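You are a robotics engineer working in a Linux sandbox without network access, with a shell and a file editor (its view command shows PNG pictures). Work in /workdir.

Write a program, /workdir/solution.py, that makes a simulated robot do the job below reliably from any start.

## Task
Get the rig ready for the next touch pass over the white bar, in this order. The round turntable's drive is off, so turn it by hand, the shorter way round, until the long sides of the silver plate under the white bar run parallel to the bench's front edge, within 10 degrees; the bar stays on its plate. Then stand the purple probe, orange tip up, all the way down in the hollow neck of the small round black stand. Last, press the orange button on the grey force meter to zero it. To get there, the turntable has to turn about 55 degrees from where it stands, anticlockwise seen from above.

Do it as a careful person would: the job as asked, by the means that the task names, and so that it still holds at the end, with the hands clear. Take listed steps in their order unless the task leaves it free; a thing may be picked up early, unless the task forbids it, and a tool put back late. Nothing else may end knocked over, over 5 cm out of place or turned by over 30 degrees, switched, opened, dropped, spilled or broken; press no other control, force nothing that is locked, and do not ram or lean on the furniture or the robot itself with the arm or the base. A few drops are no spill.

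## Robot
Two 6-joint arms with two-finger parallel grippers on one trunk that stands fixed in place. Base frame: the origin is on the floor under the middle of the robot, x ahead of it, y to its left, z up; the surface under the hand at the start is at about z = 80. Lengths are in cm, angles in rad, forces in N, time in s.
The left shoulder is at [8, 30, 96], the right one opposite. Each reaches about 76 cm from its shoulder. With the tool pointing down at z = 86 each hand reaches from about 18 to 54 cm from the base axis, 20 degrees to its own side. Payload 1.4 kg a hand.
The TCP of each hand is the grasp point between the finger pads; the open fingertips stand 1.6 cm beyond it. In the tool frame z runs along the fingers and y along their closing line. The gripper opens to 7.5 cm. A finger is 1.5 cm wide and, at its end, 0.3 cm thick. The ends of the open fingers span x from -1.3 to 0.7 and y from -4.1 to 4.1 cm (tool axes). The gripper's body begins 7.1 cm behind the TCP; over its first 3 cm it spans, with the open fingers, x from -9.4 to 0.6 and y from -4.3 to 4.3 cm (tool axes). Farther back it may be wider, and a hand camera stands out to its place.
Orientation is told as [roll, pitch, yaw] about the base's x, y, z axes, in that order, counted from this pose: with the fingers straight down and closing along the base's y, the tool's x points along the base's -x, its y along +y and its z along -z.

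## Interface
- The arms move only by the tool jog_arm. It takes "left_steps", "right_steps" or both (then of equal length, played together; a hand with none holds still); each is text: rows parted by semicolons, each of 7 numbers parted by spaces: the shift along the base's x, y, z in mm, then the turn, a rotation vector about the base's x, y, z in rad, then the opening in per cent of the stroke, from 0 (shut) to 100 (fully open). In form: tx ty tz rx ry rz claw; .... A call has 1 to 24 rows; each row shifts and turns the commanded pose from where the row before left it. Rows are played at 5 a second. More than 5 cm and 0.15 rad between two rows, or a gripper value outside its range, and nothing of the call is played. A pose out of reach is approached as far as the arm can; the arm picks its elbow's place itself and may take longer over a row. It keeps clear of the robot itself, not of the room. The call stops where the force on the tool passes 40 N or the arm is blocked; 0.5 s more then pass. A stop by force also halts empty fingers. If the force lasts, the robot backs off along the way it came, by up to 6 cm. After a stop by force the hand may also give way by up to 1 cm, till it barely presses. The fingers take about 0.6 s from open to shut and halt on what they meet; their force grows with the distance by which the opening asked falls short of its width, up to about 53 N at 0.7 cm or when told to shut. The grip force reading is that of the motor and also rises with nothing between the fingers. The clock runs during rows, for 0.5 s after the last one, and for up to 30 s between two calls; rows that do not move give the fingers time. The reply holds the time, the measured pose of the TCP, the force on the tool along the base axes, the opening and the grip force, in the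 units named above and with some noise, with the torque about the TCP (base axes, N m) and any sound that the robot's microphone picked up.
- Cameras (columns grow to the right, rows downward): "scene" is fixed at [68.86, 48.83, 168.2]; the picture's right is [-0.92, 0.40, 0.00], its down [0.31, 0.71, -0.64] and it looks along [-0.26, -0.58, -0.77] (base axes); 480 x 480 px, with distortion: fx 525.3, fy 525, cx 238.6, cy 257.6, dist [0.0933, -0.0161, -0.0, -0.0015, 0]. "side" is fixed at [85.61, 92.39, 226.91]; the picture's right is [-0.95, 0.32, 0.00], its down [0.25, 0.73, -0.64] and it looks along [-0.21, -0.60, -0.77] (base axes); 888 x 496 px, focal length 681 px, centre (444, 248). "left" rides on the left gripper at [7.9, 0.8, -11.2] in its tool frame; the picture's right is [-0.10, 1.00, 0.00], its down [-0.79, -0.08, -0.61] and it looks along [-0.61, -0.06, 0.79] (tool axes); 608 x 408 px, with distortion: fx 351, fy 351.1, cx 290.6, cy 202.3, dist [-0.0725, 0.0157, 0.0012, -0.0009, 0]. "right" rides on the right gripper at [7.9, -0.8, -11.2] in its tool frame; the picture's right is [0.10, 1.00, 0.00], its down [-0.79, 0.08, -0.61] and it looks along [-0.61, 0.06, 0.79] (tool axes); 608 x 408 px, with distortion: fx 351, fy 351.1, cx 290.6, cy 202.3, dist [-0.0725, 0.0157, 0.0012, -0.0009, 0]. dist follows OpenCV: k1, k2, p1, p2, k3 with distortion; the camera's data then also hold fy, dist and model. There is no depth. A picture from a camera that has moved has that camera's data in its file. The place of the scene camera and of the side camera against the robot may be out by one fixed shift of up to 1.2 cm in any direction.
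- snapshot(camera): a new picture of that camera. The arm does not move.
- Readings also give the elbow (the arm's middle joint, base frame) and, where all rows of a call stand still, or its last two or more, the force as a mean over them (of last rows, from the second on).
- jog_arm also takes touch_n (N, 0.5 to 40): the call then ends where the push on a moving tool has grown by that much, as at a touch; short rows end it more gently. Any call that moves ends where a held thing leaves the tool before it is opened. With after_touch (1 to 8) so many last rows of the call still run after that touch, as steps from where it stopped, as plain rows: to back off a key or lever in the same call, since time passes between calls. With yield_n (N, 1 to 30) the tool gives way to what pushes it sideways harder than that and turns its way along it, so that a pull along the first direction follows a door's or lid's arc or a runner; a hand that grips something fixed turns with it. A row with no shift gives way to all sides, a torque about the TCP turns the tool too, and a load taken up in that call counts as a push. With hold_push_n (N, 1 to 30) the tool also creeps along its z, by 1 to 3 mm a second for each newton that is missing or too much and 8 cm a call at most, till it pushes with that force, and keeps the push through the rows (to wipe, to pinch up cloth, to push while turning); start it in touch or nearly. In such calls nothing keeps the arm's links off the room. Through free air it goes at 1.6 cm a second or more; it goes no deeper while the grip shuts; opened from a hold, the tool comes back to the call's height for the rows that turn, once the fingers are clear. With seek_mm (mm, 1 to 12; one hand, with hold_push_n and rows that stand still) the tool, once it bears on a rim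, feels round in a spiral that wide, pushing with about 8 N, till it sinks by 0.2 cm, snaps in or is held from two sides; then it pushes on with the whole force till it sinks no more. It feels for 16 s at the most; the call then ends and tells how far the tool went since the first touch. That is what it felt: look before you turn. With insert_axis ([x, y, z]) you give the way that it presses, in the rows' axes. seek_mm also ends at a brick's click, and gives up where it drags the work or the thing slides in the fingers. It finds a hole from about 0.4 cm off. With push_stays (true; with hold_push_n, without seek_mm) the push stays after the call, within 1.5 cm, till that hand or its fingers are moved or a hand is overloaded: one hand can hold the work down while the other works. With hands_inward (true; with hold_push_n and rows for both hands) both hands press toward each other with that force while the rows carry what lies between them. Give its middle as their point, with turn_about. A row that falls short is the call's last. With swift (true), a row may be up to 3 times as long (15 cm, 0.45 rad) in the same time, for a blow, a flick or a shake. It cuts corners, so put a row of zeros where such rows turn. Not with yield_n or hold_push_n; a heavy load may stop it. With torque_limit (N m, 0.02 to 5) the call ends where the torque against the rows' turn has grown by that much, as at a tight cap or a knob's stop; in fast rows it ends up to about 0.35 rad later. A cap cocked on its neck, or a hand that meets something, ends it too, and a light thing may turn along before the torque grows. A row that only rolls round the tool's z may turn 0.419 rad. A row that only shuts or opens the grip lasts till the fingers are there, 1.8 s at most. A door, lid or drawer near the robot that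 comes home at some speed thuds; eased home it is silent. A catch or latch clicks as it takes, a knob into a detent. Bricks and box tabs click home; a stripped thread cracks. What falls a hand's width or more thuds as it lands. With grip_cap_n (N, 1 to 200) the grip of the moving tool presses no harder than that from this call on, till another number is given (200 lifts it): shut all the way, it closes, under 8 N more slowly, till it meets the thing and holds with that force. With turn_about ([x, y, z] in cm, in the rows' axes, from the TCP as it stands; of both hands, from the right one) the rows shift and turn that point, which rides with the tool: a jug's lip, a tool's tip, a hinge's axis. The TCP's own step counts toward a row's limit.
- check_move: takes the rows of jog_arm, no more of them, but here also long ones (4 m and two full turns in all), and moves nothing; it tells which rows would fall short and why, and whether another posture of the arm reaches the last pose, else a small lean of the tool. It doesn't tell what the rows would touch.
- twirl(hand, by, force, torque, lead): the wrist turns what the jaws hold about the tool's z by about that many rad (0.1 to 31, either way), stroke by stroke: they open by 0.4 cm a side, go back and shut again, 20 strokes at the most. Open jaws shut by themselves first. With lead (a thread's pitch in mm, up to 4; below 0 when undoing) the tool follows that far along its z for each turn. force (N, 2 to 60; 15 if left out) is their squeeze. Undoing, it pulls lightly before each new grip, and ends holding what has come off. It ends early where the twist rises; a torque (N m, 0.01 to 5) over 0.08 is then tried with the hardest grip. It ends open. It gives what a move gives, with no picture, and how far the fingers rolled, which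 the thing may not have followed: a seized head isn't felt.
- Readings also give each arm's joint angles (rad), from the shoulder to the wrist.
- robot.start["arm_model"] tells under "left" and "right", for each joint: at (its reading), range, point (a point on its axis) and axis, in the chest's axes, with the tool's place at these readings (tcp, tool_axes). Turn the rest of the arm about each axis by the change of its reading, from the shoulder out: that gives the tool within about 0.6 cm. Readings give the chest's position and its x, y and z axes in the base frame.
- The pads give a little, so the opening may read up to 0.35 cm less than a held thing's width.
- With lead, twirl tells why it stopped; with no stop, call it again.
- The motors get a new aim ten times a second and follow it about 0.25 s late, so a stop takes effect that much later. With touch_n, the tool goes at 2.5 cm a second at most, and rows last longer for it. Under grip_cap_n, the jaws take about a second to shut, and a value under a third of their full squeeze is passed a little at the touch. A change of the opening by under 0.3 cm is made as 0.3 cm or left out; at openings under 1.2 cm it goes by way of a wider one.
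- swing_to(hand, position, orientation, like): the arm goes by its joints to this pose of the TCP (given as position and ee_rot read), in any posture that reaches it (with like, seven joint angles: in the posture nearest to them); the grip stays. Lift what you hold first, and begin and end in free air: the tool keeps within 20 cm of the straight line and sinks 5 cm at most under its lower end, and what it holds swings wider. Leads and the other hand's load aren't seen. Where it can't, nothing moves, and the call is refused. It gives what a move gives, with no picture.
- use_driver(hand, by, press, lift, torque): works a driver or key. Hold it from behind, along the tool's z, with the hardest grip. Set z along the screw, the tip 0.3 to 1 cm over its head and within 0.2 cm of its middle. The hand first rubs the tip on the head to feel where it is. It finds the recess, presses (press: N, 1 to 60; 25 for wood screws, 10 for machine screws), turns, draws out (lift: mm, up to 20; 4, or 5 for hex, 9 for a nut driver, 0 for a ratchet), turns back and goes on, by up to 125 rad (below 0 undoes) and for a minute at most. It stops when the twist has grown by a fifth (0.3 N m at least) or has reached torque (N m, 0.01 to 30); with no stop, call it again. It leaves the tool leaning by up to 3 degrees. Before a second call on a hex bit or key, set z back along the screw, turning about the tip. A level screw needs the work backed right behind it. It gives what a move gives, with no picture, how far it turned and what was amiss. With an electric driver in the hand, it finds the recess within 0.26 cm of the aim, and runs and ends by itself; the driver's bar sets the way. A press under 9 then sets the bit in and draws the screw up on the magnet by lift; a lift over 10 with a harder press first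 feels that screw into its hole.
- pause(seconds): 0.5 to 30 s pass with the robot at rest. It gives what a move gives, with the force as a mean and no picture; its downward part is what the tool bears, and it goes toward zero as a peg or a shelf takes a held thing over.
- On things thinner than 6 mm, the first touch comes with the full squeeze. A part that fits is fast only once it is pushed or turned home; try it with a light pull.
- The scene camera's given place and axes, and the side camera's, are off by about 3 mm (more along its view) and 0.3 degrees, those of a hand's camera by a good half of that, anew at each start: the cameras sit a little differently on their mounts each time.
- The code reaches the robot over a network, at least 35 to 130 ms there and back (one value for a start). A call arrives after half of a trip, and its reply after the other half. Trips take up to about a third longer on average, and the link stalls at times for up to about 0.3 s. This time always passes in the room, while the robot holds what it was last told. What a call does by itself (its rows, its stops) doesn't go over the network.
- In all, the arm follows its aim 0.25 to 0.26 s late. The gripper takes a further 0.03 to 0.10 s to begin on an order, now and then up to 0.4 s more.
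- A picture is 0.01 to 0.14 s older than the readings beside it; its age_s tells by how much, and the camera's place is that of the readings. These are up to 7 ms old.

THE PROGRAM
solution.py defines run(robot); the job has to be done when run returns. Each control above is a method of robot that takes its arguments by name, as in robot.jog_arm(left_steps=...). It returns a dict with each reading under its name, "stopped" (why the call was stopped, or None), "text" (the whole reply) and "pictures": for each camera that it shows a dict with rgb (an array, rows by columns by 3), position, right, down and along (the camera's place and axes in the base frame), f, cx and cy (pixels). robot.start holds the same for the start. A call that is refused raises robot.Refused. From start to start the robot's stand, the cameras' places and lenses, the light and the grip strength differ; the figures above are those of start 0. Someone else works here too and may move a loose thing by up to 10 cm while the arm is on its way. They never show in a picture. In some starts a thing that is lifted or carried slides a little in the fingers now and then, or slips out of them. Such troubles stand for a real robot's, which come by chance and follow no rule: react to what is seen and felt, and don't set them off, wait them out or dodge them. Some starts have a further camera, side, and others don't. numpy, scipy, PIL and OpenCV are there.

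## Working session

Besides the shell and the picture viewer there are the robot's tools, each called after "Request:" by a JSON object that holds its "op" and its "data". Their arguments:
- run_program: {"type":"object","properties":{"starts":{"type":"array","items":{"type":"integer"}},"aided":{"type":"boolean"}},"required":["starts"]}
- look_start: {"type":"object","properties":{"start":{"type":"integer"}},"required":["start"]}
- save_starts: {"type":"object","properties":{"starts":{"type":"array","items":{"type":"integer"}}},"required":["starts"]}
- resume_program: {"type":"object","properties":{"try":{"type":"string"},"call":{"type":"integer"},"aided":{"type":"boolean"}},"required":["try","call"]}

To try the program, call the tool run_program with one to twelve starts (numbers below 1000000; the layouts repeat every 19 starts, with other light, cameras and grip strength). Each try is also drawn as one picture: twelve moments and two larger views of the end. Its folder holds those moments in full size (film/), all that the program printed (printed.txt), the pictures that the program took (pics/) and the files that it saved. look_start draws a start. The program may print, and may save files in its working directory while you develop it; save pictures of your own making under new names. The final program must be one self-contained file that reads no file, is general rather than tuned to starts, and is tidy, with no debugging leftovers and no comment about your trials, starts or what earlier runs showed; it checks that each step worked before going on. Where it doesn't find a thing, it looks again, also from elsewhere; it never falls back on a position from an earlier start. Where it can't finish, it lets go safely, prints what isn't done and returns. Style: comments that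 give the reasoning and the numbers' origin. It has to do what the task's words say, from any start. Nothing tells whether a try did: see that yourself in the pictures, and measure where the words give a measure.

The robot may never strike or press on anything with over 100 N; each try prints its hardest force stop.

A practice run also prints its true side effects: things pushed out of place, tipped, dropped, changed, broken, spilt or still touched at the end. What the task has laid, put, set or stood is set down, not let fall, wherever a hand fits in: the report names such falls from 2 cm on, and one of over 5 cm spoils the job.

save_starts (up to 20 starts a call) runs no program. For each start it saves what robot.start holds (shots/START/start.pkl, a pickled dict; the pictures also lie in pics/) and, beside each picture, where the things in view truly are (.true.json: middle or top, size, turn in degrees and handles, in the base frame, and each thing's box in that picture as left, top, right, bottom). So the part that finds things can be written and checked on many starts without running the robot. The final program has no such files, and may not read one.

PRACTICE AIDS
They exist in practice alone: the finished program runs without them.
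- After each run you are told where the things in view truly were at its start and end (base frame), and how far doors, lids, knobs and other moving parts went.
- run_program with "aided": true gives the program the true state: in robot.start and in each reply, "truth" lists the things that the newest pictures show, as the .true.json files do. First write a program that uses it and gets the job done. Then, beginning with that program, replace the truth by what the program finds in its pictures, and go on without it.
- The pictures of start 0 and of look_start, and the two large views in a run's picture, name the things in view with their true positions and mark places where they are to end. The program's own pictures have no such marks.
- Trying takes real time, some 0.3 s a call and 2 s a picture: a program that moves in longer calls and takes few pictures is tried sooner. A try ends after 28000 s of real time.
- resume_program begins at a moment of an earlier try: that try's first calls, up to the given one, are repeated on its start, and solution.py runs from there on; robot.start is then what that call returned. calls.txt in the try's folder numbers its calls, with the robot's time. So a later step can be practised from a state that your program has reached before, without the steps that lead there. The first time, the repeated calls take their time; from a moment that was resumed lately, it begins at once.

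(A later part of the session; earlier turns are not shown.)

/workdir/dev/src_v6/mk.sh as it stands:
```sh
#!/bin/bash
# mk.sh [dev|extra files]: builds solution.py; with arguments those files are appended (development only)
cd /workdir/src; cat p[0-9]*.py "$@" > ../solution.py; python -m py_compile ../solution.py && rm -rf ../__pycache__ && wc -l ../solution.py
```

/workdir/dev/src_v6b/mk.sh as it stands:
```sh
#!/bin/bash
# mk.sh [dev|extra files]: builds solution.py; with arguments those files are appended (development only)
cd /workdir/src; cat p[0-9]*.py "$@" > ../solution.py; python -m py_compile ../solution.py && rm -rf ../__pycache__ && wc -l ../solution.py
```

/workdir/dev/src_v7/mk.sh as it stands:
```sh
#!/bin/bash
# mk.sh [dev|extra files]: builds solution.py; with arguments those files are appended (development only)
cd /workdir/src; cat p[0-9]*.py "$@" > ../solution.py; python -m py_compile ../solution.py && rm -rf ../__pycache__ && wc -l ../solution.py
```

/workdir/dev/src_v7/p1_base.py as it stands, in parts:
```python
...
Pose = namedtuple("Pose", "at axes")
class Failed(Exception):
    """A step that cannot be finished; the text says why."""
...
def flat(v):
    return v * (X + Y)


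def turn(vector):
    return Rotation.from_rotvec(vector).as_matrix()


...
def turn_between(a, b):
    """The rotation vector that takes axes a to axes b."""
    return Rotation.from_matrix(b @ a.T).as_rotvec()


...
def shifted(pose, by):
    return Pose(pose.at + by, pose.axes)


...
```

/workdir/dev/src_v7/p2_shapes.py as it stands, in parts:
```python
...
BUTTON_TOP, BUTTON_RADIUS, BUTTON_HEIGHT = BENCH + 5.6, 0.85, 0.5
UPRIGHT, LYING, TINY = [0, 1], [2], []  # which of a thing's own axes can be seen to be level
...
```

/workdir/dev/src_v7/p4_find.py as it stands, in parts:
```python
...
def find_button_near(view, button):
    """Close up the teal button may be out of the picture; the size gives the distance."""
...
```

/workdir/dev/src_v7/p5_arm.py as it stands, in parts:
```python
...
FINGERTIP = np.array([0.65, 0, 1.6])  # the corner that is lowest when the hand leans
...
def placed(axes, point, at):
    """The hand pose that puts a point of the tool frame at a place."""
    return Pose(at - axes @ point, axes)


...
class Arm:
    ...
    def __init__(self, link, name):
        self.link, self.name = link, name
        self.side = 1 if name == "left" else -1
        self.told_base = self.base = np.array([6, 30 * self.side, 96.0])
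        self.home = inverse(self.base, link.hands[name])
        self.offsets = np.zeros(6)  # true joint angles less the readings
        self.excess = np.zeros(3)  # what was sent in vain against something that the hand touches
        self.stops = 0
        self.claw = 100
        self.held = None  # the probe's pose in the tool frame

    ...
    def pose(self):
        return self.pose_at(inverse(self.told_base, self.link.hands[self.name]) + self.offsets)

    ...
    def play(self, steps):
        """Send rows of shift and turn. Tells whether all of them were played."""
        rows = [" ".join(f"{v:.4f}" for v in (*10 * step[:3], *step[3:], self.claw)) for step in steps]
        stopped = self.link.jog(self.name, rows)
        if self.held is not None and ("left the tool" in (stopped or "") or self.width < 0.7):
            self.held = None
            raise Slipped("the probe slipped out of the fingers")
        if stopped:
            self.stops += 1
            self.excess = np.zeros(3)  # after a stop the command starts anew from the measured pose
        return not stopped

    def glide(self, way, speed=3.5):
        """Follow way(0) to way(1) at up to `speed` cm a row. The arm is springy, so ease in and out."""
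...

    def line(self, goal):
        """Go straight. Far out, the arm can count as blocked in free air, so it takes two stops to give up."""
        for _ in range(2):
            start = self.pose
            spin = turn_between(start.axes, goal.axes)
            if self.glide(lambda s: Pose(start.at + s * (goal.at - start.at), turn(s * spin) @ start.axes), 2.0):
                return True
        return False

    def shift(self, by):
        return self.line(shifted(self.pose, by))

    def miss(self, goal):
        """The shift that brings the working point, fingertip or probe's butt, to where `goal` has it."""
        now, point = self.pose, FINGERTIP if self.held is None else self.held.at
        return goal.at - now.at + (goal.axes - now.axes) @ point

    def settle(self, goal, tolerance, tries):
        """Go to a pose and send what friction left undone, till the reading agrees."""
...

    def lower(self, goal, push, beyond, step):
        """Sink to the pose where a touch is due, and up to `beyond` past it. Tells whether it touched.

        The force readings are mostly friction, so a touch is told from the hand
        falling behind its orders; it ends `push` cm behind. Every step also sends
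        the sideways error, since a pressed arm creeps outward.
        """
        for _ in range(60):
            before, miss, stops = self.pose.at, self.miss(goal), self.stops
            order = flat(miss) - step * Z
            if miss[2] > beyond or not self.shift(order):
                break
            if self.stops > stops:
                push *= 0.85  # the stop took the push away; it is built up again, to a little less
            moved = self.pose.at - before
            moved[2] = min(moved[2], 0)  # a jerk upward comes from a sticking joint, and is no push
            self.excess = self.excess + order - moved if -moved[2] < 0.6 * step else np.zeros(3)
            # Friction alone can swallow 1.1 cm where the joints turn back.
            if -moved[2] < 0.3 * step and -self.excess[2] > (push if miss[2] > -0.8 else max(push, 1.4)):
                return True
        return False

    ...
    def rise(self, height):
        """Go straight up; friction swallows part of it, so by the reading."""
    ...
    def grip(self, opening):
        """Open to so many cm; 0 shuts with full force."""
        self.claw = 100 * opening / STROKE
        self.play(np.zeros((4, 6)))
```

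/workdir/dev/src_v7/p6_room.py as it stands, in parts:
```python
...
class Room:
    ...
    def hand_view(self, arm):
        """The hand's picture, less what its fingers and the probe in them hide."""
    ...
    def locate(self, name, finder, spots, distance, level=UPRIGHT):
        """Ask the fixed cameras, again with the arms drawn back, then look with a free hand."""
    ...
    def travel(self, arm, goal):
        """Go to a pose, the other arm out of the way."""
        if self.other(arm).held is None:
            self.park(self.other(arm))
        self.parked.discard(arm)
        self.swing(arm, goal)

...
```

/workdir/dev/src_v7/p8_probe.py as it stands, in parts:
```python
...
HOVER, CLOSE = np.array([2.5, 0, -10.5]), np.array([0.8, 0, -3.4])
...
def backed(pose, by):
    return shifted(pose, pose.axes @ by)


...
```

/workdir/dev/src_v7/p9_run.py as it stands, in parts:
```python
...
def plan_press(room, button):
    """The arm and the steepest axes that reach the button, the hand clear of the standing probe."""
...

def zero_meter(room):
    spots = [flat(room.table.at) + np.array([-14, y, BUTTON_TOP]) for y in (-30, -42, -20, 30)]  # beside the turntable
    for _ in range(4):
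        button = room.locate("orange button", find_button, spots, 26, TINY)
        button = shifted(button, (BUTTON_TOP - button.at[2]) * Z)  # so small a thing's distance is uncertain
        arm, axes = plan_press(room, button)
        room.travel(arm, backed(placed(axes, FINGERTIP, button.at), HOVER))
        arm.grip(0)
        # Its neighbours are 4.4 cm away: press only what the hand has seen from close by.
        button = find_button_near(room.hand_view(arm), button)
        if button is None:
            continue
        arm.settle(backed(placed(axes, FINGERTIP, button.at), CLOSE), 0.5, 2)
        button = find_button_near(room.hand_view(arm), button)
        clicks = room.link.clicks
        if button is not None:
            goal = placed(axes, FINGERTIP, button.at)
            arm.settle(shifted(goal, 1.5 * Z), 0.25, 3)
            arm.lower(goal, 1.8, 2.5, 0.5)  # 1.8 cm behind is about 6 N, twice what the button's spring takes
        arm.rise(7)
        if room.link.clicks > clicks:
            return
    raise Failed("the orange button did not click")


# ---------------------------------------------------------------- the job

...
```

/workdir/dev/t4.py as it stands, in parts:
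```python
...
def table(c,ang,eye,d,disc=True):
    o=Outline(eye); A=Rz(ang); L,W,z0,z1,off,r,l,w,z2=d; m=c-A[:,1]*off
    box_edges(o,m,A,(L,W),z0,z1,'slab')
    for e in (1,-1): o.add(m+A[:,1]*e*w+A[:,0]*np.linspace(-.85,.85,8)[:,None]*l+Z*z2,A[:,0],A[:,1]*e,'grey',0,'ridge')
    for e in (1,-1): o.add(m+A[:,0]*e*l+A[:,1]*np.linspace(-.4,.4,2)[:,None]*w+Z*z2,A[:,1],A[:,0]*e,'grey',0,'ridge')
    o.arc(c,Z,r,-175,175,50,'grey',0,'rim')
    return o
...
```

```bash
cd /workdir; python - <<'EOF'
def sub(path, a, b):
    s = open(path).read(); assert s.count(a) == 1, (path, a, s.count(a)); open(path, 'w').write(s.replace(a, b))
P = 'src/p5_arm.py'
sub(P, "        self.stops = 0\n", "        self.blocks = 0  # how often a move has ended as blocked\n")
sub(P, "            self.stops += 1\n", '            self.blocks += "blocked" in stopped\n')
sub(P, '''    def line(self, goal):
        """Go straight. Far out, the arm can count as blocked in free air, so it takes two stops to give up."""
        for _ in range(2):
            start = self.pose
            spin = turn_between(start.axes, goal.axes)
            if self.glide(lambda s: Pose(start.at + s * (goal.at - start.at), turn(s * spin) @ start.axes), 2.0):
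                return True
        return False
''', '''    def line(self, goal, again=True):
        """Go straight. Far out, the arm can count as blocked in free air, so after one block it goes on."""
        start, blocks = self.pose, self.blocks
        spin = turn_between(start.axes, goal.axes)
        played = self.glide(lambda s: Pose(start.at + s * (goal.at - start.at), turn(s * spin) @ start.axes), 2.0)
        return played or again and self.blocks > blocks and self.line(goal, False)
''')
sub(P, "    def lower(self, goal, push, beyond, step):", "    def lower(self, goal, push, beyond, step, enough=lambda: False):")
sub(P, "self.miss(goal), self.stops\n", "self.miss(goal), self.blocks\n")
sub(P, "before, miss, stops =", "before, miss, blocks =")
sub(P, "            if miss[2] > beyond or not self.shift(order):", "            if miss[2] > beyond or enough() or not self.shift(order):")
sub(P, '''            if self.stops > stops:
                push *= 0.85  # the stop took''', '''            if self.blocks > blocks:
                push *= 0.85  # the block took''')
P = 'src/p9_run.py'
s = open(P).read()
i, j = s.index('def zero_meter(room):'), s.index('# ---------------------------------------------------------------- the job')
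s = s[:i] + '''def press(room, arm, goal):
    """Press what lies under the fingertip in that pose. Tells whether it clicked."""
    def clicked():
        return room.link.clicks > clicks

    clicks = room.link.clicks
    arm.settle(shifted(goal, 1.5 * Z), 0.25, 3)
    arm.lower(goal, 1.8, 2.5, 0.5, clicked)  # 1.8 cm behind is about 6 N, twice what the button's spring takes
    if clicked():
        arm.shift(-0.5 * Z)  # it clicks a little over half way down
    return clicked()


def zero_meter(room):
    spots = [flat(room.table.at) + np.array([-14, y, BUTTON_TOP]) for y in (-30, -42, -20, 30)]  # beside the turntable
    for _ in range(4):
        button = room.locate("orange button", find_button, spots, 26, TINY)
        button = shifted(button, (BUTTON_TOP - button.at[2]) * Z)  # so small a thing's distance is uncertain
        arm, axes = plan_press(room, button)
        room.travel(arm, backed(placed(axes, FINGERTIP, button.at), HOVER))
        arm.grip(0)
        # Its neighbours are 4.4 cm away: press only what the hand has seen from close by.
        button = find_button_near(room.hand_view(arm), button)
        if button is None:
            continue
        arm.settle(backed(placed(axes, FINGERTIP, button.at), CLOSE), 0.5, 2)
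        button = find_button_near(room.hand_view(arm), button)
        pressed = button is not None and press(room, arm, placed(axes, FINGERTIP, button.at))
        arm.rise(7)
        if pressed:
            return
    raise Failed("the orange button did not click")


''' + s[j:]
open(P, 'w').write(s)
EOF
src/mk.sh harness.py; for s in 1013 1014 1020; do echo == $s; grep -E "^ *[0-9]+ t" runs/047_start$s/log.txt | awk '{print $3, $4}' | sed 's/\..*//' | uniq -c | tr '\n' ';' | tr -s ' '; echo; done
```

```text
1578 ../solution.py
== 1013
 1 r travel; 1 l face; 13 l drag_disc; 4 l turn_table; 1 l rise; 3 l drag_disc; 1 l turn_table; 13 l pick_up; 1 l rise; 2 l pick_up; 1 l approach_stand; 1 l travel; 11 r pick_up; 1 r rise; 2 r pick_up; 2 r approach_stand; 15 r enter; 3 r carry_probe; 4 r seat; 2 r release; 1 r carry_probe; 1 r rise; 1 r release; 18 r zero_meter; 1 r rise; 2 r zero_meter; 1 r confirm;
== 1014
 1 r travel; 1 l face; 15 l drag_disc; 3 l turn_table; 1 l rise; 3 l drag_disc; 1 l turn_table; 1 l travel; 12 r pick_up; 1 r rise; 2 r pick_up; 2 r travel; 12 r pick_up; 1 r rise; 2 r pick_up; 1 r approach_stand; 14 r enter; 3 r carry_probe; 3 r seat; 2 r release; 1 r carry_probe; 1 r rise; 2 r release; 15 r zero_meter; 1 r rise; 2 r zero_meter; 1 r confirm;
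== 1020
 1 r travel; 1 l face; 13 l drag_disc; 4 l turn_table; 1 l rise; 3 l drag_disc; 1 l turn_table; 1 l face; 13 l drag_disc; 3 l turn_table; 1 l rise; 3 l drag_disc; 1 l turn_table; 1 l travel; 12 r pick_up; 1 r rise; 2 r pick_up; 1 r approach_stand; 14 r enter; 3 r carry_probe; 4 r seat; 2 r release; 1 r carry_probe; 1 r rise; 2 r release; 16 r zero_meter; 1 r rise; 2 r zero_meter; 1 r confirm;
```

Request:
{"op": "run_program", "data": {"starts": [1016,1009], "aided": true}}

```text
start 1016: the program ran to its end; ended at 136 s after 102 calls; force stops 0; side effects: none; picture: runs/048_start1016/film.png
truly, at the start (base frame, cm): turntable middle [75.2, 9.7, 90.9], turned to 35.0 degrees (shut 0.0, open 90.0); touch probe middle [38.6, 20.0, 80.8], turned -90.0 degrees; probe stand well top [45.0, 0.0, 80.8], turned -90.0 degrees; tare button middle [62.5, -21.3, 85.2], slid to -0.0 (shut 0.0, open 0.4); rubber tip middle [32.1, 20.0, 80.8], turned -90.0 degrees; log button middle [58.7, -23.5, 85.2], slid to -0.0 (shut 0.0, open 0.4); plus jog button middle [59.2, 37.3, 85.6], slid to -0.0 (shut 0.0, open 0.4); unit dial middle [61.3, -30.3, 85.7], turned to -40.0 degrees (shut -40.0, open 40.0); minus jog button middle [59.2, 41.3, 85.6], slid to -0.0 (shut 0.0, open 0.4); 20 g test weight middle [59.0, -41.3, 81.9], turned -90.0 degrees; clear button middle [62.5, -25.7, 85.2], slid to -0.0 (shut 0.0, open 0.4); 50 g test weight middle [59.0, -44.1, 82.2], turned -90.0 degrees; stop knob middle [64.3, 34.9, 87.9], slid to 0.0 (shut 0.0, open 0.8); sweep button middle [59.2, 45.7, 85.6], slid to -0.0 (shut 0.0, open 0.4); meter switch middle [61.3, -16.7, 85.7], turned to 60.0 degrees (shut 0.0, open 60.0); weight block middle [59.0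, -46.9, 80.8], turned -90.0 degrees
truly, at the end (base frame, cm): turntable middle [75.4, 10.0, 90.9], turned to 91.1 degrees (shut 0.0, open 90.0); touch probe middle [45.1, -0.1, 87.2], turned -13.0 degrees; probe stand well top [45.0, 0.0, 80.8], turned -90.0 degrees; tare button middle [62.5, -21.3, 85.2], slid to -0.0 (shut 0.0, open 0.4); minus jog button middle [59.2, 41.3, 85.6], slid to -0.0 (shut 0.0, open 0.4); sweep button middle [59.2, 45.7, 85.6], slid to -0.0 (shut 0.0, open 0.4); plus jog button middle [59.2, 37.3, 85.6], slid to -0.0 (shut 0.0, open 0.4); home button middle [59.2, 49.7, 85.6], slid to -0.0 (shut 0.0, open 0.4); 50 g test weight middle [59.0, -44.1, 82.2], turned -90.0 degrees; 20 g test weight middle [59.0, -41.3, 81.9], turned -90.0 degrees; 100 g test weight middle [59.0, -47.5, 82.6], turned -90.0 degrees; go button middle [59.2, 53.7, 85.6], slid to -0.0 (shut 0.0, open 0.4); 200 g test weight middle [59.0, -51.5, 83.1], turned -90.0 degrees; weight block middle [59.0, -46.9, 80.8], turned -90.0 degrees; unit dial middle [61.3, -30.3, 85.7], turned to -40.0 degrees (shut -40.0, open 40.0); speed dial middle [63.9, 47.3, 86.1], turned to 40.0 degrees (shut -40.0, open 40.0)
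truly, parts that move: turntable turns from 0 (shut) to 90 (open) degrees: 35 at the start, 32.7 to 91.1 on the way, 91.1 at the end; tare button slides from 0 (shut) to 4 (open) mm: -0 at the start, -0 to 3.6 on the way, -0 at the end; log button slides from 0 (shut) to 4 (open) mm: -0 at the start, -0 to -0 on the way, -0 at the end; plus jog button slides from 0 (shut) to 4 (open) mm: -0 at the start, -0 to -0 on the way, -0 at the end; unit dial turns from -40 (shut) to 40 (open) degrees: -40 at the start, -40 to -40 on the way, -40 at the end; minus jog button slides from 0 (shut) to 4 (open) mm: -0 at the start, -0 to -0 on the way, -0 at the end; clear button slides from 0 (shut) to 4 (open) mm: -0 at the start, -0 to -0 on the way, -0 at the end; stop knob slides from 0 (shut) to 8 (open) mm: 0 at the start, 0 to 0 on the way, 0 at the end
Done: plate parallel to the front edge, probe in its stand, meter zeroed.

start 1009: the program ran to its end; ended at 209 s after 133 calls; force stops 0; side effects: none; picture: runs/048_start1009/film.png
truly, at the start (base frame, cm): turntable middle [80.2, 4.7, 90.9], turned to 35.0 degrees (shut 0.0, open 90.0); touch probe middle [43.6, 15.0, 80.8], turned -90.0 degrees; probe stand well top [50.0, -5.0, 80.8], turned -90.0 degrees; tare button middle [67.5, -26.3, 85.2], slid to -0.0 (shut 0.0, open 0.4); rubber tip middle [37.1, 15.0, 80.8], turned -90.0 degrees; log button middle [63.7, -28.5, 85.2], slid to -0.0 (shut 0.0, open 0.4); plus jog button middle [64.2, 32.3, 85.6], slid to -0.0 (shut 0.0, open 0.4); minus jog button middle [64.2, 36.3, 85.6], slid to -0.0 (shut 0.0, open 0.4); sweep button middle [64.2, 40.7, 85.6], slid to -0.0 (shut 0.0, open 0.4); unit dial middle [66.3, -35.3, 85.7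], turned to -40.0 degrees (shut -40.0, open 40.0); clear button middle [67.5, -30.7, 85.2], slid to -0.0 (shut 0.0, open 0.4); meter switch middle [66.3, -21.7, 85.7], turned to 60.0 degrees (shut 0.0, open 60.0); probe stand middle [50.0, -5.0, 82.7], turned -90.0 degrees; home button middle [64.2, 44.7, 85.6], slid to -0.0 (shut 0.0, open 0.4); stop knob middle [69.3, 29.9, 87.9], slid to 0.0 (shut 0.0, open 0.8); 20 g test weight middle [64.0, -46.3, 81.9], turned -90.0 degrees
truly, at the end (base frame, cm): turntable middle [80.4, 5.0, 90.9], turned to 90.4 degrees (shut 0.0, open 90.0); touch probe middle [49.9, -4.9, 87.2], turned -170.0 degrees; probe stand well top [50.0, -5.0, 80.8], turned -90.0 degrees; tare button middle [67.5, -26.3, 85.2], slid to -0.0 (shut 0.0, open 0.4); home button middle [64.2, 44.7, 85.6], slid to -0.0 (shut 0.0, open 0.4); sweep button middle [64.2, 40.7, 85.6], slid to -0.0 (shut 0.0, open 0.4); go button middle [64.2, 48.7, 85.6], slid to -0.0 (shut 0.0, open 0.4); minus jog button middle [64.2, 36.3, 85.6], slid to -0.0 (shut 0.0, open 0.4); 20 g test weight middle [64.0, -46.3, 81.9], turned -90.0 degrees; 50 g test weight middle [64.0, -49.1, 82.2], turned -90.0 degrees; plus jog button middle [64.2, 32.3, 85.6], slid to -0.0 (shut 0.0, open 0.4); 100 g test weight middle [64.0, -52.5, 82.6], turned -90.0 degrees; unit dial middle [66.3, -35.3, 85.7], turned to -40.0 degrees (shut -40.0, open 40.0); log button middle [63.7, -28.5, 85.2], slid to -0.0 (shut 0.0, open 0.4); weight block middle [64.0, -51.9, 80.8], turned -90.0 degrees; 200 g test weight middle [64.0, -56.5, 83.1], turned -90.0 degrees
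truly, parts that move: turntable turns from 0 (shut) to 90 (open) degrees: 35 at the start, 33.6 to 90.4 on the way, 90.4 at the end; tare button slides from 0 (shut) to 4 (open) mm: -0 at the start, -0 to 4 on the way, -0 at the end; log button slides from 0 (shut) to 4 (open) mm: -0 at the start, -0 to -0 on the way, -0 at the end; plus jog button slides from 0 (shut) to 4 (open) mm: -0 at the start, -0 to -0 on the way, -0 at the end; minus jog button slides from 0 (shut) to 4 (open) mm: -0 at the start, -0 to -0 on the way, -0 at the end; sweep button slides from 0 (shut) to 4 (open) mm: -0 at the start, -0 to -0 on the way, -0 at the end; unit dial turns from -40 (shut) to 40 (open) degrees: -40 at the start, -40 to -40 on the way, -40 at the end; clear button slides from 0 (shut) to 4 (open) mm: -0 at the start, -0 to -0 on the way, -0 at the end
Done: plate parallel to the front edge, probe in its stand, meter zeroed.
```

```bash
cd /workdir; grep -E "zero_meter|press" runs/048_start1016/log.txt | tail -9 | cut -c1-130; echo; grep -E "^ *[0-9]+ t" runs/048_start1009/log.txt | sed -n '15,50p' | sed 's/ \(st\|butt\) \[.*//' | cut -c1-125; grep -c STOP runs/048_start1009/log.txt
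```

```text
 90 t123 r press.lower          n1  d[-0.02 -0.01 -0.5 ] -> [ 61.57 -21.07  89.68] w0.0 butt [45.1 -0.1 80.8] tilt 0 dir 0
 91 t124 r press.lower          n1  d[-0.01  0.02 -0.5 ] -> [ 61.72 -20.97  89.48] w0.0 butt [45.1 -0.1 80.8] tilt 0 dir 0
 92 t125 r press.lower          n1  d[-0.17 -0.08 -0.5 ] -> [ 61.52 -20.98  89.01] w0.0 butt [45.1 -0.1 80.8] tilt 0 dir 0 st [45.
 93 t126 r press.lower          n1  d[ 0.03 -0.07 -0.5 ] -> [ 61.5  -21.07  88.35] w0.0 butt [45.1 -0.1 80.8] tilt 0 dir 0 st [45.
 94 t126 r press.lower          n1  d[ 0.06  0.02 -0.5 ] -> [ 61.63 -21.04  88.1 ] w0.0 butt [45.1 -0.1 80.8] tilt 0 dir 0 st [45.
 95 t127 r press.lower          n1  d[-0.08 -0.01 -0.5 ] -> [ 61.67 -21.01  87.9 ] w0.0 butt [45.1 -0.1 80.8] tilt 0 dir 0 st [45.
 96 t128 r zero_meter.press     n1  d[ 0.   0.  -0.5] -> [ 61.8  -20.95  87.75] w0.0 BTN 0.36
 98 t131 r zero_meter.rise      n6  d[0.  0.  6.9] -> [ 61.42 -21.05  92.37] w0.0
 99 t132 r zero_meter.rise      n3  d[0.   0.   2.38] -> [ 61.47 -21.11  94.82] w0.0

 17 t46 l drag_disc.lower      n1  d[-0.09  0.06 -0.6 ] -> [73.65 11.05 91.84] w0.0 ang 34.4
 18 t46 l drag_disc.lower      n1  d[-0.16 -0.01 -0.6 ] -> [73.6  11.   91.82] w0.0 ang 34.1
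 19 t47 l drag_disc.lower      n1  d[-0.13  0.04 -0.6 ] -> [73.54 11.04 91.76] w0.0 ang 34.1
 20 t48 l drag_disc.lower      n1  d[-0.07  0.   -0.6 ] -> [73.61 11.04 91.7 ] w0.0 ang 33.6
 21 t51 l turn_table.drag_disc n11 d[-2.65 -3.07  0.  ] -> [71.77  9.11 91.63] w0.0 ang 48.4
 23 t55 l turn_table.drag_disc n11 d[-1.45 -3.77  0.01] -> [70.4   5.38 92.09] w0.0 ang 73.2 STOP stopped in row 11 (left han
 25 t57 l drag_disc.rise       n3  d[0. 0. 2.] -> [70.17  5.52 92.34] w0.0 ang 73.2
 26 t58 l drag_disc.rise       n2  d[0.   0.   1.75] -> [70.17  5.53 93.89] w0.0 ang 73.2
 27 t59 l turn_table.drag_disc n5  d[-3.78  1.32  5.  ] -> [66.74  6.88 99.96] w0.0 ang 73.2
 29 t66 l travel.park          n24 d[-35.43  34.44   1.27] -> [33.96 42.74 98.24] w0.0
 30 t71 r face.travel          n21 d[24.53 37.07  5.15] -> [ 58.93  -5.88 103.14] w7.5
 32 t77 r travel.park          n21 d[-24.81 -37.11  -5.25] -> [ 34.48 -42.77  97.52] w7.5
 33 t82 l face.travel          n20 d[ 30.12 -30.99  -2.75] -> [62.13  9.85 98.17] w0.0
 35 t86 l drag_disc.travel     n6  d[ 6.69 -0.24 -1.49] -> [68.65  9.67 97.09] w0.0 ang 73.2
 36 t87 l drag_disc.grip       n4  d[0. 0. 0.] -> [68.65  9.67 97.11] w0.0 ang 73.2
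 37 t88 l drag_disc.settle     n4  d[ 2.77 -0.63 -3.73] -> [71.23  9.22 92.46] w0.0 ang 73.2
 38 t90 l drag_disc.settle     n2  d[ 0.23 -0.18  0.96] -> [71.76  9.03 93.6 ] w0.0 ang 73.2
 39 t90 l drag_disc.lower      n1  d[-0.33  0.03 -0.6 ] -> [71.54  9.08 93.2 ] w0.0 ang 73.2
 40 t91 l drag_disc.lower      n1  d[-0.11 -0.02 -0.6 ] -> [71.35  9.08 92.95] w0.0 ang 73.2
 41 t92 l drag_disc.lower      n1  d[ 0.07 -0.02 -0.6 ] -> [71.45  8.99 92.97] w0.0 ang 73.2
 42 t93 l drag_disc.lower      n1  d[-0.04  0.06 -0.6 ] -> [71.38  9.11 92.32] w0.0 ang 73.2
 43 t94 l drag_disc.lower      n1  d[ 0.04 -0.06 -0.6 ] -> [71.36  8.91 91.55] w0.0 ang 73.2
 44 t94 l drag_disc.lower      n1  d[ 0.06  0.15 -0.6 ] -> [71.46  9.07 91.02] w0.0 ang 73.2
 45 t95 l drag_disc.lower      n1  d[-0.04 -0.02 -0.6 ] -> [71.59  9.04 90.99] w0.0 ang 73.1
 46 t96 l drag_disc.lower      n1  d[-0.18  0.02 -0.6 ] -> [71.56  9.06 90.93] w0.0 ang 73.1
 47 t97 l drag_disc.lower      n1  d[-0.17  0.   -0.6 ] -> [71.53  9.03 90.87] w0.0 ang 73.1
 48 t98 l drag_disc.lower      n1  d[-0.15  0.04 -0.6 ] -> [71.55  8.99 90.79] w0.0 ang 73.1
 49 t98 l drag_disc.lower      n1  d[-0.18  0.08 -0.6 ] -> [71.61  9.01 90.76] w0.0 ang 73.0
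 50 t100 l turn_table.drag_disc n6  d[-0.99 -2.23  0.01] -> [71.08  7.81 90.75] w0.0 ang 78.6
 52 t102 l turn_table.drag_disc n4  d[-0.47 -1.5   0.01] -> [70.58  6.35 90.71] w0.0 ang 86.8
 54 t104 l turn_table.drag_disc n1  d[-0.08 -0.49  0.  ] -> [70.63  5.9  91.15] w0.0 ang 90.4 STOP stopped in row 1 (left han
 56 t106 l drag_disc.rise       n3  d[0. 0. 2.] -> [70.33  6.03 91.01] w0.0 ang 90.4
 57 t107 l drag_disc.rise       n3  d[0.   0.   2.14] -> [70.43  5.99 93.4 ] w0.0 ang 90.4
 58 t108 l turn_table.drag_disc n5  d[-3.78  1.32  5.  ] -> [67.04  7.34 99.52] w0.0 ang 90.4
 60 t117 l travel.park          n24 d[-35.02  34.37   0.71] -> [33.84 42.75 98.21] w0.0
 61 t121 r pick_up.travel       n13 d[11.13 24.8  -4.26] -> [ 45.31 -18.06  93.37] w7.5
2
```

```bash
cd /workdir; python - <<'EOF'
P='src/p9_run.py'; s=open(P).read()
a="        arm.shift(-0.5 * Z)  # it clicks a little over half way down\n"
assert a in s
open(P,'w').write(s.replace(a,"        arm.shift(-0.8 * Z)  # the click comes 0.15 cm short of the button's stop, and the soft arm swallows the rest\n"))
EOF
src/mk.sh; awk 'length>120' solution.py; python -m pyflakes solution.py 2>&1 | head; md5sum solution.py; rm -rf dev/src_v8; cp -r src dev/src_v8
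```

```text
1512 ../solution.py
python3.13: No module named pyflakes
fc015ce0849ec880375be1e0f24c8a53  solution.py
```

Request:
{"op": "run_program", "data": {"starts": [2000,2001,2002,2003,2004,2005,2006,2007,2008,2009,2010,2011]}}

```text
start 2000: the program ran to its end; ended at 147 s after 105 calls; force stops 0; side effects: none; picture: runs/049_start2000/film.png
truly, at the start (base frame, cm): turntable middle [75.2, 9.7, 90.9], turned to 35.0 degrees (shut 0.0, open 90.0); touch probe middle [38.6, 20.0, 80.8], turned -90.0 degrees; probe stand well top [45.0, 0.0, 80.8], turned -90.0 degrees; tare button middle [62.5, -21.3, 85.2], slid to -0.0 (shut 0.0, open 0.4); rubber tip middle [32.1, 20.0, 80.8], turned -90.0 degrees; log button middle [58.7, -23.5, 85.2], slid to -0.0 (shut 0.0, open 0.4); plus jog button middle [59.2, 37.3, 85.6], slid to -0.0 (shut 0.0, open 0.4); unit dial middle [61.3, -30.3, 85.7], turned to -40.0 degrees (shut -40.0, open 40.0); minus jog button middle [59.2, 41.3, 85.6], slid to -0.0 (shut 0.0, open 0.4); clear button middle [62.5, -25.7, 85.2], slid to -0.0 (shut 0.0, open 0.4); stop knob middle [64.3, 34.9, 87.9], slid to 0.0 (shut 0.0, open 0.8); sweep button middle [59.2, 45.7, 85.6], slid to -0.0 (shut 0.0, open 0.4); meter switch middle [61.3, -16.7, 85.7], turned to 60.0 degrees (shut 0.0, open 60.0); weight block middle [59.0, -46.9, 80.8], turned -90.0 degrees; home button middle [59.2, 49.7, 85.6], slid to -0.0 (shut 0.0, open 0.4); 200 g test weight middle [59.0, -51.5, 83.1], turned -90.0 degrees
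truly, at the end (base frame, cm): turntable middle [75.4, 10.0, 90.9], turned to 92.1 degrees (shut 0.0, open 90.0); touch probe middle [45.2, 0.1, 87.2], turned 123.0 degrees; probe stand well top [45.1, 0.0, 80.8], turned -90.0 degrees; tare button middle [62.5, -21.3, 85.2], slid to -0.0 (shut 0.0, open 0.4); minus jog button middle [59.2, 41.3, 85.6], slid to -0.0 (shut 0.0, open 0.4); sweep button middle [59.2, 45.7, 85.6], slid to -0.0 (shut 0.0, open 0.4); plus jog button middle [59.2, 37.3, 85.6], slid to -0.0 (shut 0.0, open 0.4); home button middle [59.2, 49.7, 85.6], slid to -0.0 (shut 0.0, open 0.4); 50 g test weight middle [59.0, -44.1, 82.2], turned -90.0 degrees; 100 g test weight middle [59.0, -47.5, 82.6], turned -90.0 degrees; 20 g test weight middle [59.0, -41.3, 81.9], turned -90.0 degrees; go button middle [59.2, 53.7, 85.6], slid to -0.0 (shut 0.0, open 0.4); weight block middle [59.0, -46.9, 80.8], turned -90.0 degrees; unit dial middle [61.3, -30.3, 85.7], turned to -40.0 degrees (shut -40.0, open 40.0); speed dial middle [63.9, 47.3, 86.1], turned to 40.0 degrees (shut -40.0, open 40.0); stop knob middle [64.3, 34.9, 87.9], slid to 0.0 (shut 0.0, open 0.8)
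truly, parts that move: turntable turns from 0 (shut) to 90 (open) degrees: 35 at the start, 33 to 92.1 on the way, 92.1 at the end; tare button slides from 0 (shut) to 4 (open) mm: -0 at the start, -0 to 4 on the way, -0 at the end; log button slides from 0 (shut) to 4 (open) mm: -0 at the start, -0 to -0 on the way, -0 at the end; plus jog button slides from 0 (shut) to 4 (open) mm: -0 at the start, -0 to -0 on the way, -0 at the end; unit dial turns from -40 (shut) to 40 (open) degrees: -40 at the start, -40 to -40 on the way, -40 at the end; minus jog button slides from 0 (shut) to 4 (open) mm: -0 at the start, -0 to -0 on the way, -0 at the end; clear button slides from 0 (shut) to 4 (open) mm: -0 at the start, -0 to -0 on the way, -0 at the end; stop knob slides from 0 (shut) to 8 (open) mm: 0 at the start, 0 to 0 on the way, 0 at the end
Done: plate parallel to the front edge, probe in its stand, meter zeroed.

start 2001: the program ran to its end; ended at 139 s after 103 calls; force stops 0; side effects: none; picture: runs/049_start2001/film.png
truly, at the start (base frame, cm): turntable middle [80.2, 4.7, 90.9], turned to 35.0 degrees (shut 0.0, open 90.0); touch probe middle [43.6, 15.0, 80.8], turned -90.0 degrees; probe stand well top [50.0, -5.0, 80.8], turned -90.0 degrees; tare button middle [67.5, -26.3, 85.2], slid to -0.0 (shut 0.0, open 0.4); rubber tip middle [37.1, 15.0, 80.8], turned -90.0 degrees; log button middle [63.7, -28.5, 85.2], slid to -0.0 (shut 0.0, open 0.4); plus jog button middle [64.2, 32.3, 85.6], slid to -0.0 (shut 0.0, open 0.4); minus jog button middle [64.2, 36.3, 85.6], slid to -0.0 (shut 0.0, open 0.4); sweep button middle [64.2, 40.7, 85.6], slid to -0.0 (shut 0.0, open 0.4); unit dial middle [66.3, -35.3, 85.7], turned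 to -40.0 degrees (shut -40.0, open 40.0); probe stand middle [50.0, -5.0, 82.7], turned -90.0 degrees; meter switch middle [66.3, -21.7, 85.7], turned to 60.0 degrees (shut 0.0, open 60.0); clear button middle [67.5, -30.7, 85.2], slid to -0.0 (shut 0.0, open 0.4); home button middle [64.2, 44.7, 85.6], slid to -0.0 (shut 0.0, open 0.4); stop knob middle [69.3, 29.9, 87.9], slid to 0.0 (shut 0.0, open 0.8); 20 g test weight middle [64.0, -46.3, 81.9], turned -90.0 degrees
truly, at the end (base frame, cm): turntable middle [80.4, 5.0, 90.9], turned to 91.9 degrees (shut 0.0, open 90.0); touch probe middle [50.2, -4.8, 87.2], turned 105.0 degrees; probe stand well top [50.0, -4.9, 80.8], turned -90.0 degrees; tare button middle [67.5, -26.3, 85.2], slid to -0.0 (shut 0.0, open 0.4); home button middle [64.2, 44.7, 85.6], slid to -0.0 (shut 0.0, open 0.4); sweep button middle [64.2, 40.7, 85.6], slid to -0.0 (shut 0.0, open 0.4); go button middle [64.2, 48.7, 85.6], slid to -0.0 (shut 0.0, open 0.4); minus jog button middle [64.2, 36.3, 85.6], slid to -0.0 (shut 0.0, open 0.4); 20 g test weight middle [64.0, -46.3, 81.9], turned -90.0 degrees; plus jog button middle [64.2, 32.3, 85.6], slid to -0.0 (shut 0.0, open 0.4); 50 g test weight middle [64.0, -49.1, 82.2], turned -90.0 degrees; 100 g test weight middle [64.0, -52.5, 82.6], turned -90.0 degrees; unit dial middle [66.3, -35.3, 85.7], turned to -40.0 degrees (shut -40.0, open 40.0); log button middle [63.7, -28.5, 85.2], slid to -0.0 (shut 0.0, open 0.4); weight block middle [64.0, -51.9, 80.8], turned -90.0 degrees; 200 g test weight middle [64.0, -56.5, 83.1], turned -90.0 degrees
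truly, parts that move: turntable turns from 0 (shut) to 90 (open) degrees: 35 at the start, 31.6 to 91.9 on the way, 91.9 at the end; tare button slides from 0 (shut) to 4 (open) mm: -0 at the start, -0 to 3.7 on the way, -0 at the end; log button slides from 0 (shut) to 4 (open) mm: -0 at the start, -0 to -0 on the way, -0 at the end; plus jog button slides from 0 (shut) to 4 (open) mm: -0 at the start, -0 to -0 on the way, -0 at the end; minus jog button slides from 0 (shut) to 4 (open) mm: -0 at the start, -0 to -0 on the way, -0 at the end; sweep button slides from 0 (shut) to 4 (open) mm: -0 at the start, -0 to -0 on the way, -0 at the end; unit dial turns from -40 (shut) to 40 (open) degrees: -40 at the start, -40 to -40 on the way, -40 at the end; meter switch turns from 0 (shut) to 60 (open) degrees: 60 at the start, 60 to 60 on the way, 60 at the end
Done: plate parallel to the front edge, probe in its stand, meter zeroed.

start 2002: the program ran to its end; ended at 149 s after 104 calls; force stops 0; side effects: none; picture: runs/049_start2002/film.png
truly, at the start (base frame, cm): turntable middle [75.2, 4.7, 90.9], turned to 35.0 degrees (shut 0.0, open 90.0); touch probe middle [38.6, 15.0, 80.8], turned -90.0 degrees; probe stand well top [45.0, -5.0, 80.8], turned -90.0 degrees; tare button middle [62.5, -26.3, 85.2], slid to -0.0 (shut 0.0, open 0.4); rubber tip middle [32.1, 15.0, 80.8], turned -90.0 degrees; log button middle [58.7, -28.5, 85.2], slid to -0.0 (shut 0.0, open 0.4); plus jog button middle [59.2, 32.3, 85.6], slid to -0.0 (shut 0.0, open 0.4); minus jog button middle [59.2, 36.3, 85.6], slid to -0.0 (shut 0.0, open 0.4); unit dial middle [61.3, -35.3, 85.7], turned to -40.0 degrees (shut -40.0, open 40.0); sweep button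 middle [59.2, 40.7, 85.6], slid to -0.0 (shut 0.0, open 0.4); clear button middle [62.5, -30.7, 85.2], slid to -0.0 (shut 0.0, open 0.4); meter switch middle [61.3, -21.7, 85.7], turned to 60.0 degrees (shut 0.0, open 60.0); home button middle [59.2, 44.7, 85.6], slid to -0.0 (shut 0.0, open 0.4); stop knob middle [64.3, 29.9, 87.9], slid to 0.0 (shut 0.0, open 0.8); 20 g test weight middle [59.0, -46.3, 81.9], turned -90.0 degrees; probe stand middle [45.0, -5.0, 82.7], turned -90.0 degrees
truly, at the end (base frame, cm): turntable middle [75.4, 5.0, 90.9], turned to 91.5 degrees (shut 0.0, open 90.0); touch probe middle [44.9, -4.8, 87.2], turned -171.0 degrees; probe stand well top [45.0, -5.0, 80.8], turned -90.0 degrees; tare button middle [62.5, -26.3, 85.2], slid to -0.0 (shut 0.0, open 0.4); home button middle [59.2, 44.7, 85.6], slid to -0.0 (shut 0.0, open 0.4); sweep button middle [59.2, 40.7, 85.6], slid to -0.0 (shut 0.0, open 0.4); minus jog button middle [59.2, 36.3, 85.6], slid to -0.0 (shut 0.0, open 0.4); 20 g test weight middle [59.0, -46.3, 81.9], turned -90.0 degrees; plus jog button middle [59.2, 32.3, 85.6], slid to -0.0 (shut 0.0, open 0.4); 50 g test weight middle [59.0, -49.1, 82.2], turned -90.0 degrees; unit dial middle [61.3, -35.3, 85.7], turned to -40.0 degrees (shut -40.0, open 40.0); 100 g test weight middle [59.0, -52.5, 82.6], turned -90.0 degrees; log button middle [58.7, -28.5, 85.2], slid to -0.0 (shut 0.0, open 0.4); weight block middle [59.0, -51.9, 80.8], turned -90.0 degrees; 200 g test weight middle [59.0, -56.5, 83.1], turned -90.0 degrees; speed dial middle [63.9, 42.3, 86.1], turned to 40.0 degrees (shut -40.0, open 40.0)
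truly, parts that move: turntable turns from 0 (shut) to 90 (open) degrees: 35 at the start, 31.3 to 91.5 on the way, 91.5 at the end; tare button slides from 0 (shut) to 4 (open) mm: -0 at the start, -0 to 4 on the way, -0 at the end; log button slides from 0 (shut) to 4 (open) mm: -0 at the start, -0 to -0 on the way, -0 at the end; plus jog button slides from 0 (shut) to 4 (open) mm: -0 at the start, -0 to -0 on the way, -0 at the end; minus jog button slides from 0 (shut) to 4 (open) mm: -0 at the start, -0 to -0 on the way, -0 at the end; unit dial turns from -40 (shut) to 40 (open) degrees: -40 at the start, -40 to -40 on the way, -40 at the end; sweep button slides from 0 (shut) to 4 (open) mm: -0 at the start, -0 to -0 on the way, -0 at the end; clear button slides from 0 (shut) to 4 (open) mm: -0 at the start, -0 to -0 on the way, -0 at the end
Done: plate parallel to the front edge, probe in its stand, meter zeroed.

start 2003: the program ran to its end; ended at 139 s after 106 calls; force stops 0; side effects: none; picture: runs/049_start2003/film.png
truly, at the start (base frame, cm): turntable middle [80.2, -0.3, 90.9], turned to 35.0 degrees (shut 0.0, open 90.0); touch probe middle [43.6, 10.0, 80.8], turned -90.0 degrees; probe stand well top [50.0, -10.0, 80.8], turned -90.0 degrees; tare button middle [67.5, -31.3, 85.2], slid to -0.0 (shut 0.0, open 0.4); rubber tip middle [37.1, 10.0, 80.8], turned -90.0 degrees; probe stand middle [50.0, -10.0, 82.7], turned -90.0 degrees; log button middle [63.7, -33.5, 85.2], slid to -0.0 (shut 0.0, open 0.4); minus jog button middle [64.2, 31.3, 85.6], slid to -0.0 (shut 0.0, open 0.4); plus jog button middle [64.2, 27.3, 85.6], slid to -0.0 (shut 0.0, open 0.4); sweep button middle [64.2, 35.7, 85.6], slid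 to -0.0 (shut 0.0, open 0.4); home button middle [64.2, 39.7, 85.6], slid to -0.0 (shut 0.0, open 0.4); meter switch middle [66.3, -26.7, 85.7], turned to 60.0 degrees (shut 0.0, open 60.0); go button middle [64.2, 43.7, 85.6], slid to -0.0 (shut 0.0, open 0.4); clear button middle [67.5, -35.7, 85.2], slid to -0.0 (shut 0.0, open 0.4); unit dial middle [66.3, -40.3, 85.7], turned to -40.0 degrees (shut -40.0, open 40.0); stop knob middle [69.3, 24.9, 87.9], slid to 0.0 (shut 0.0, open 0.8)
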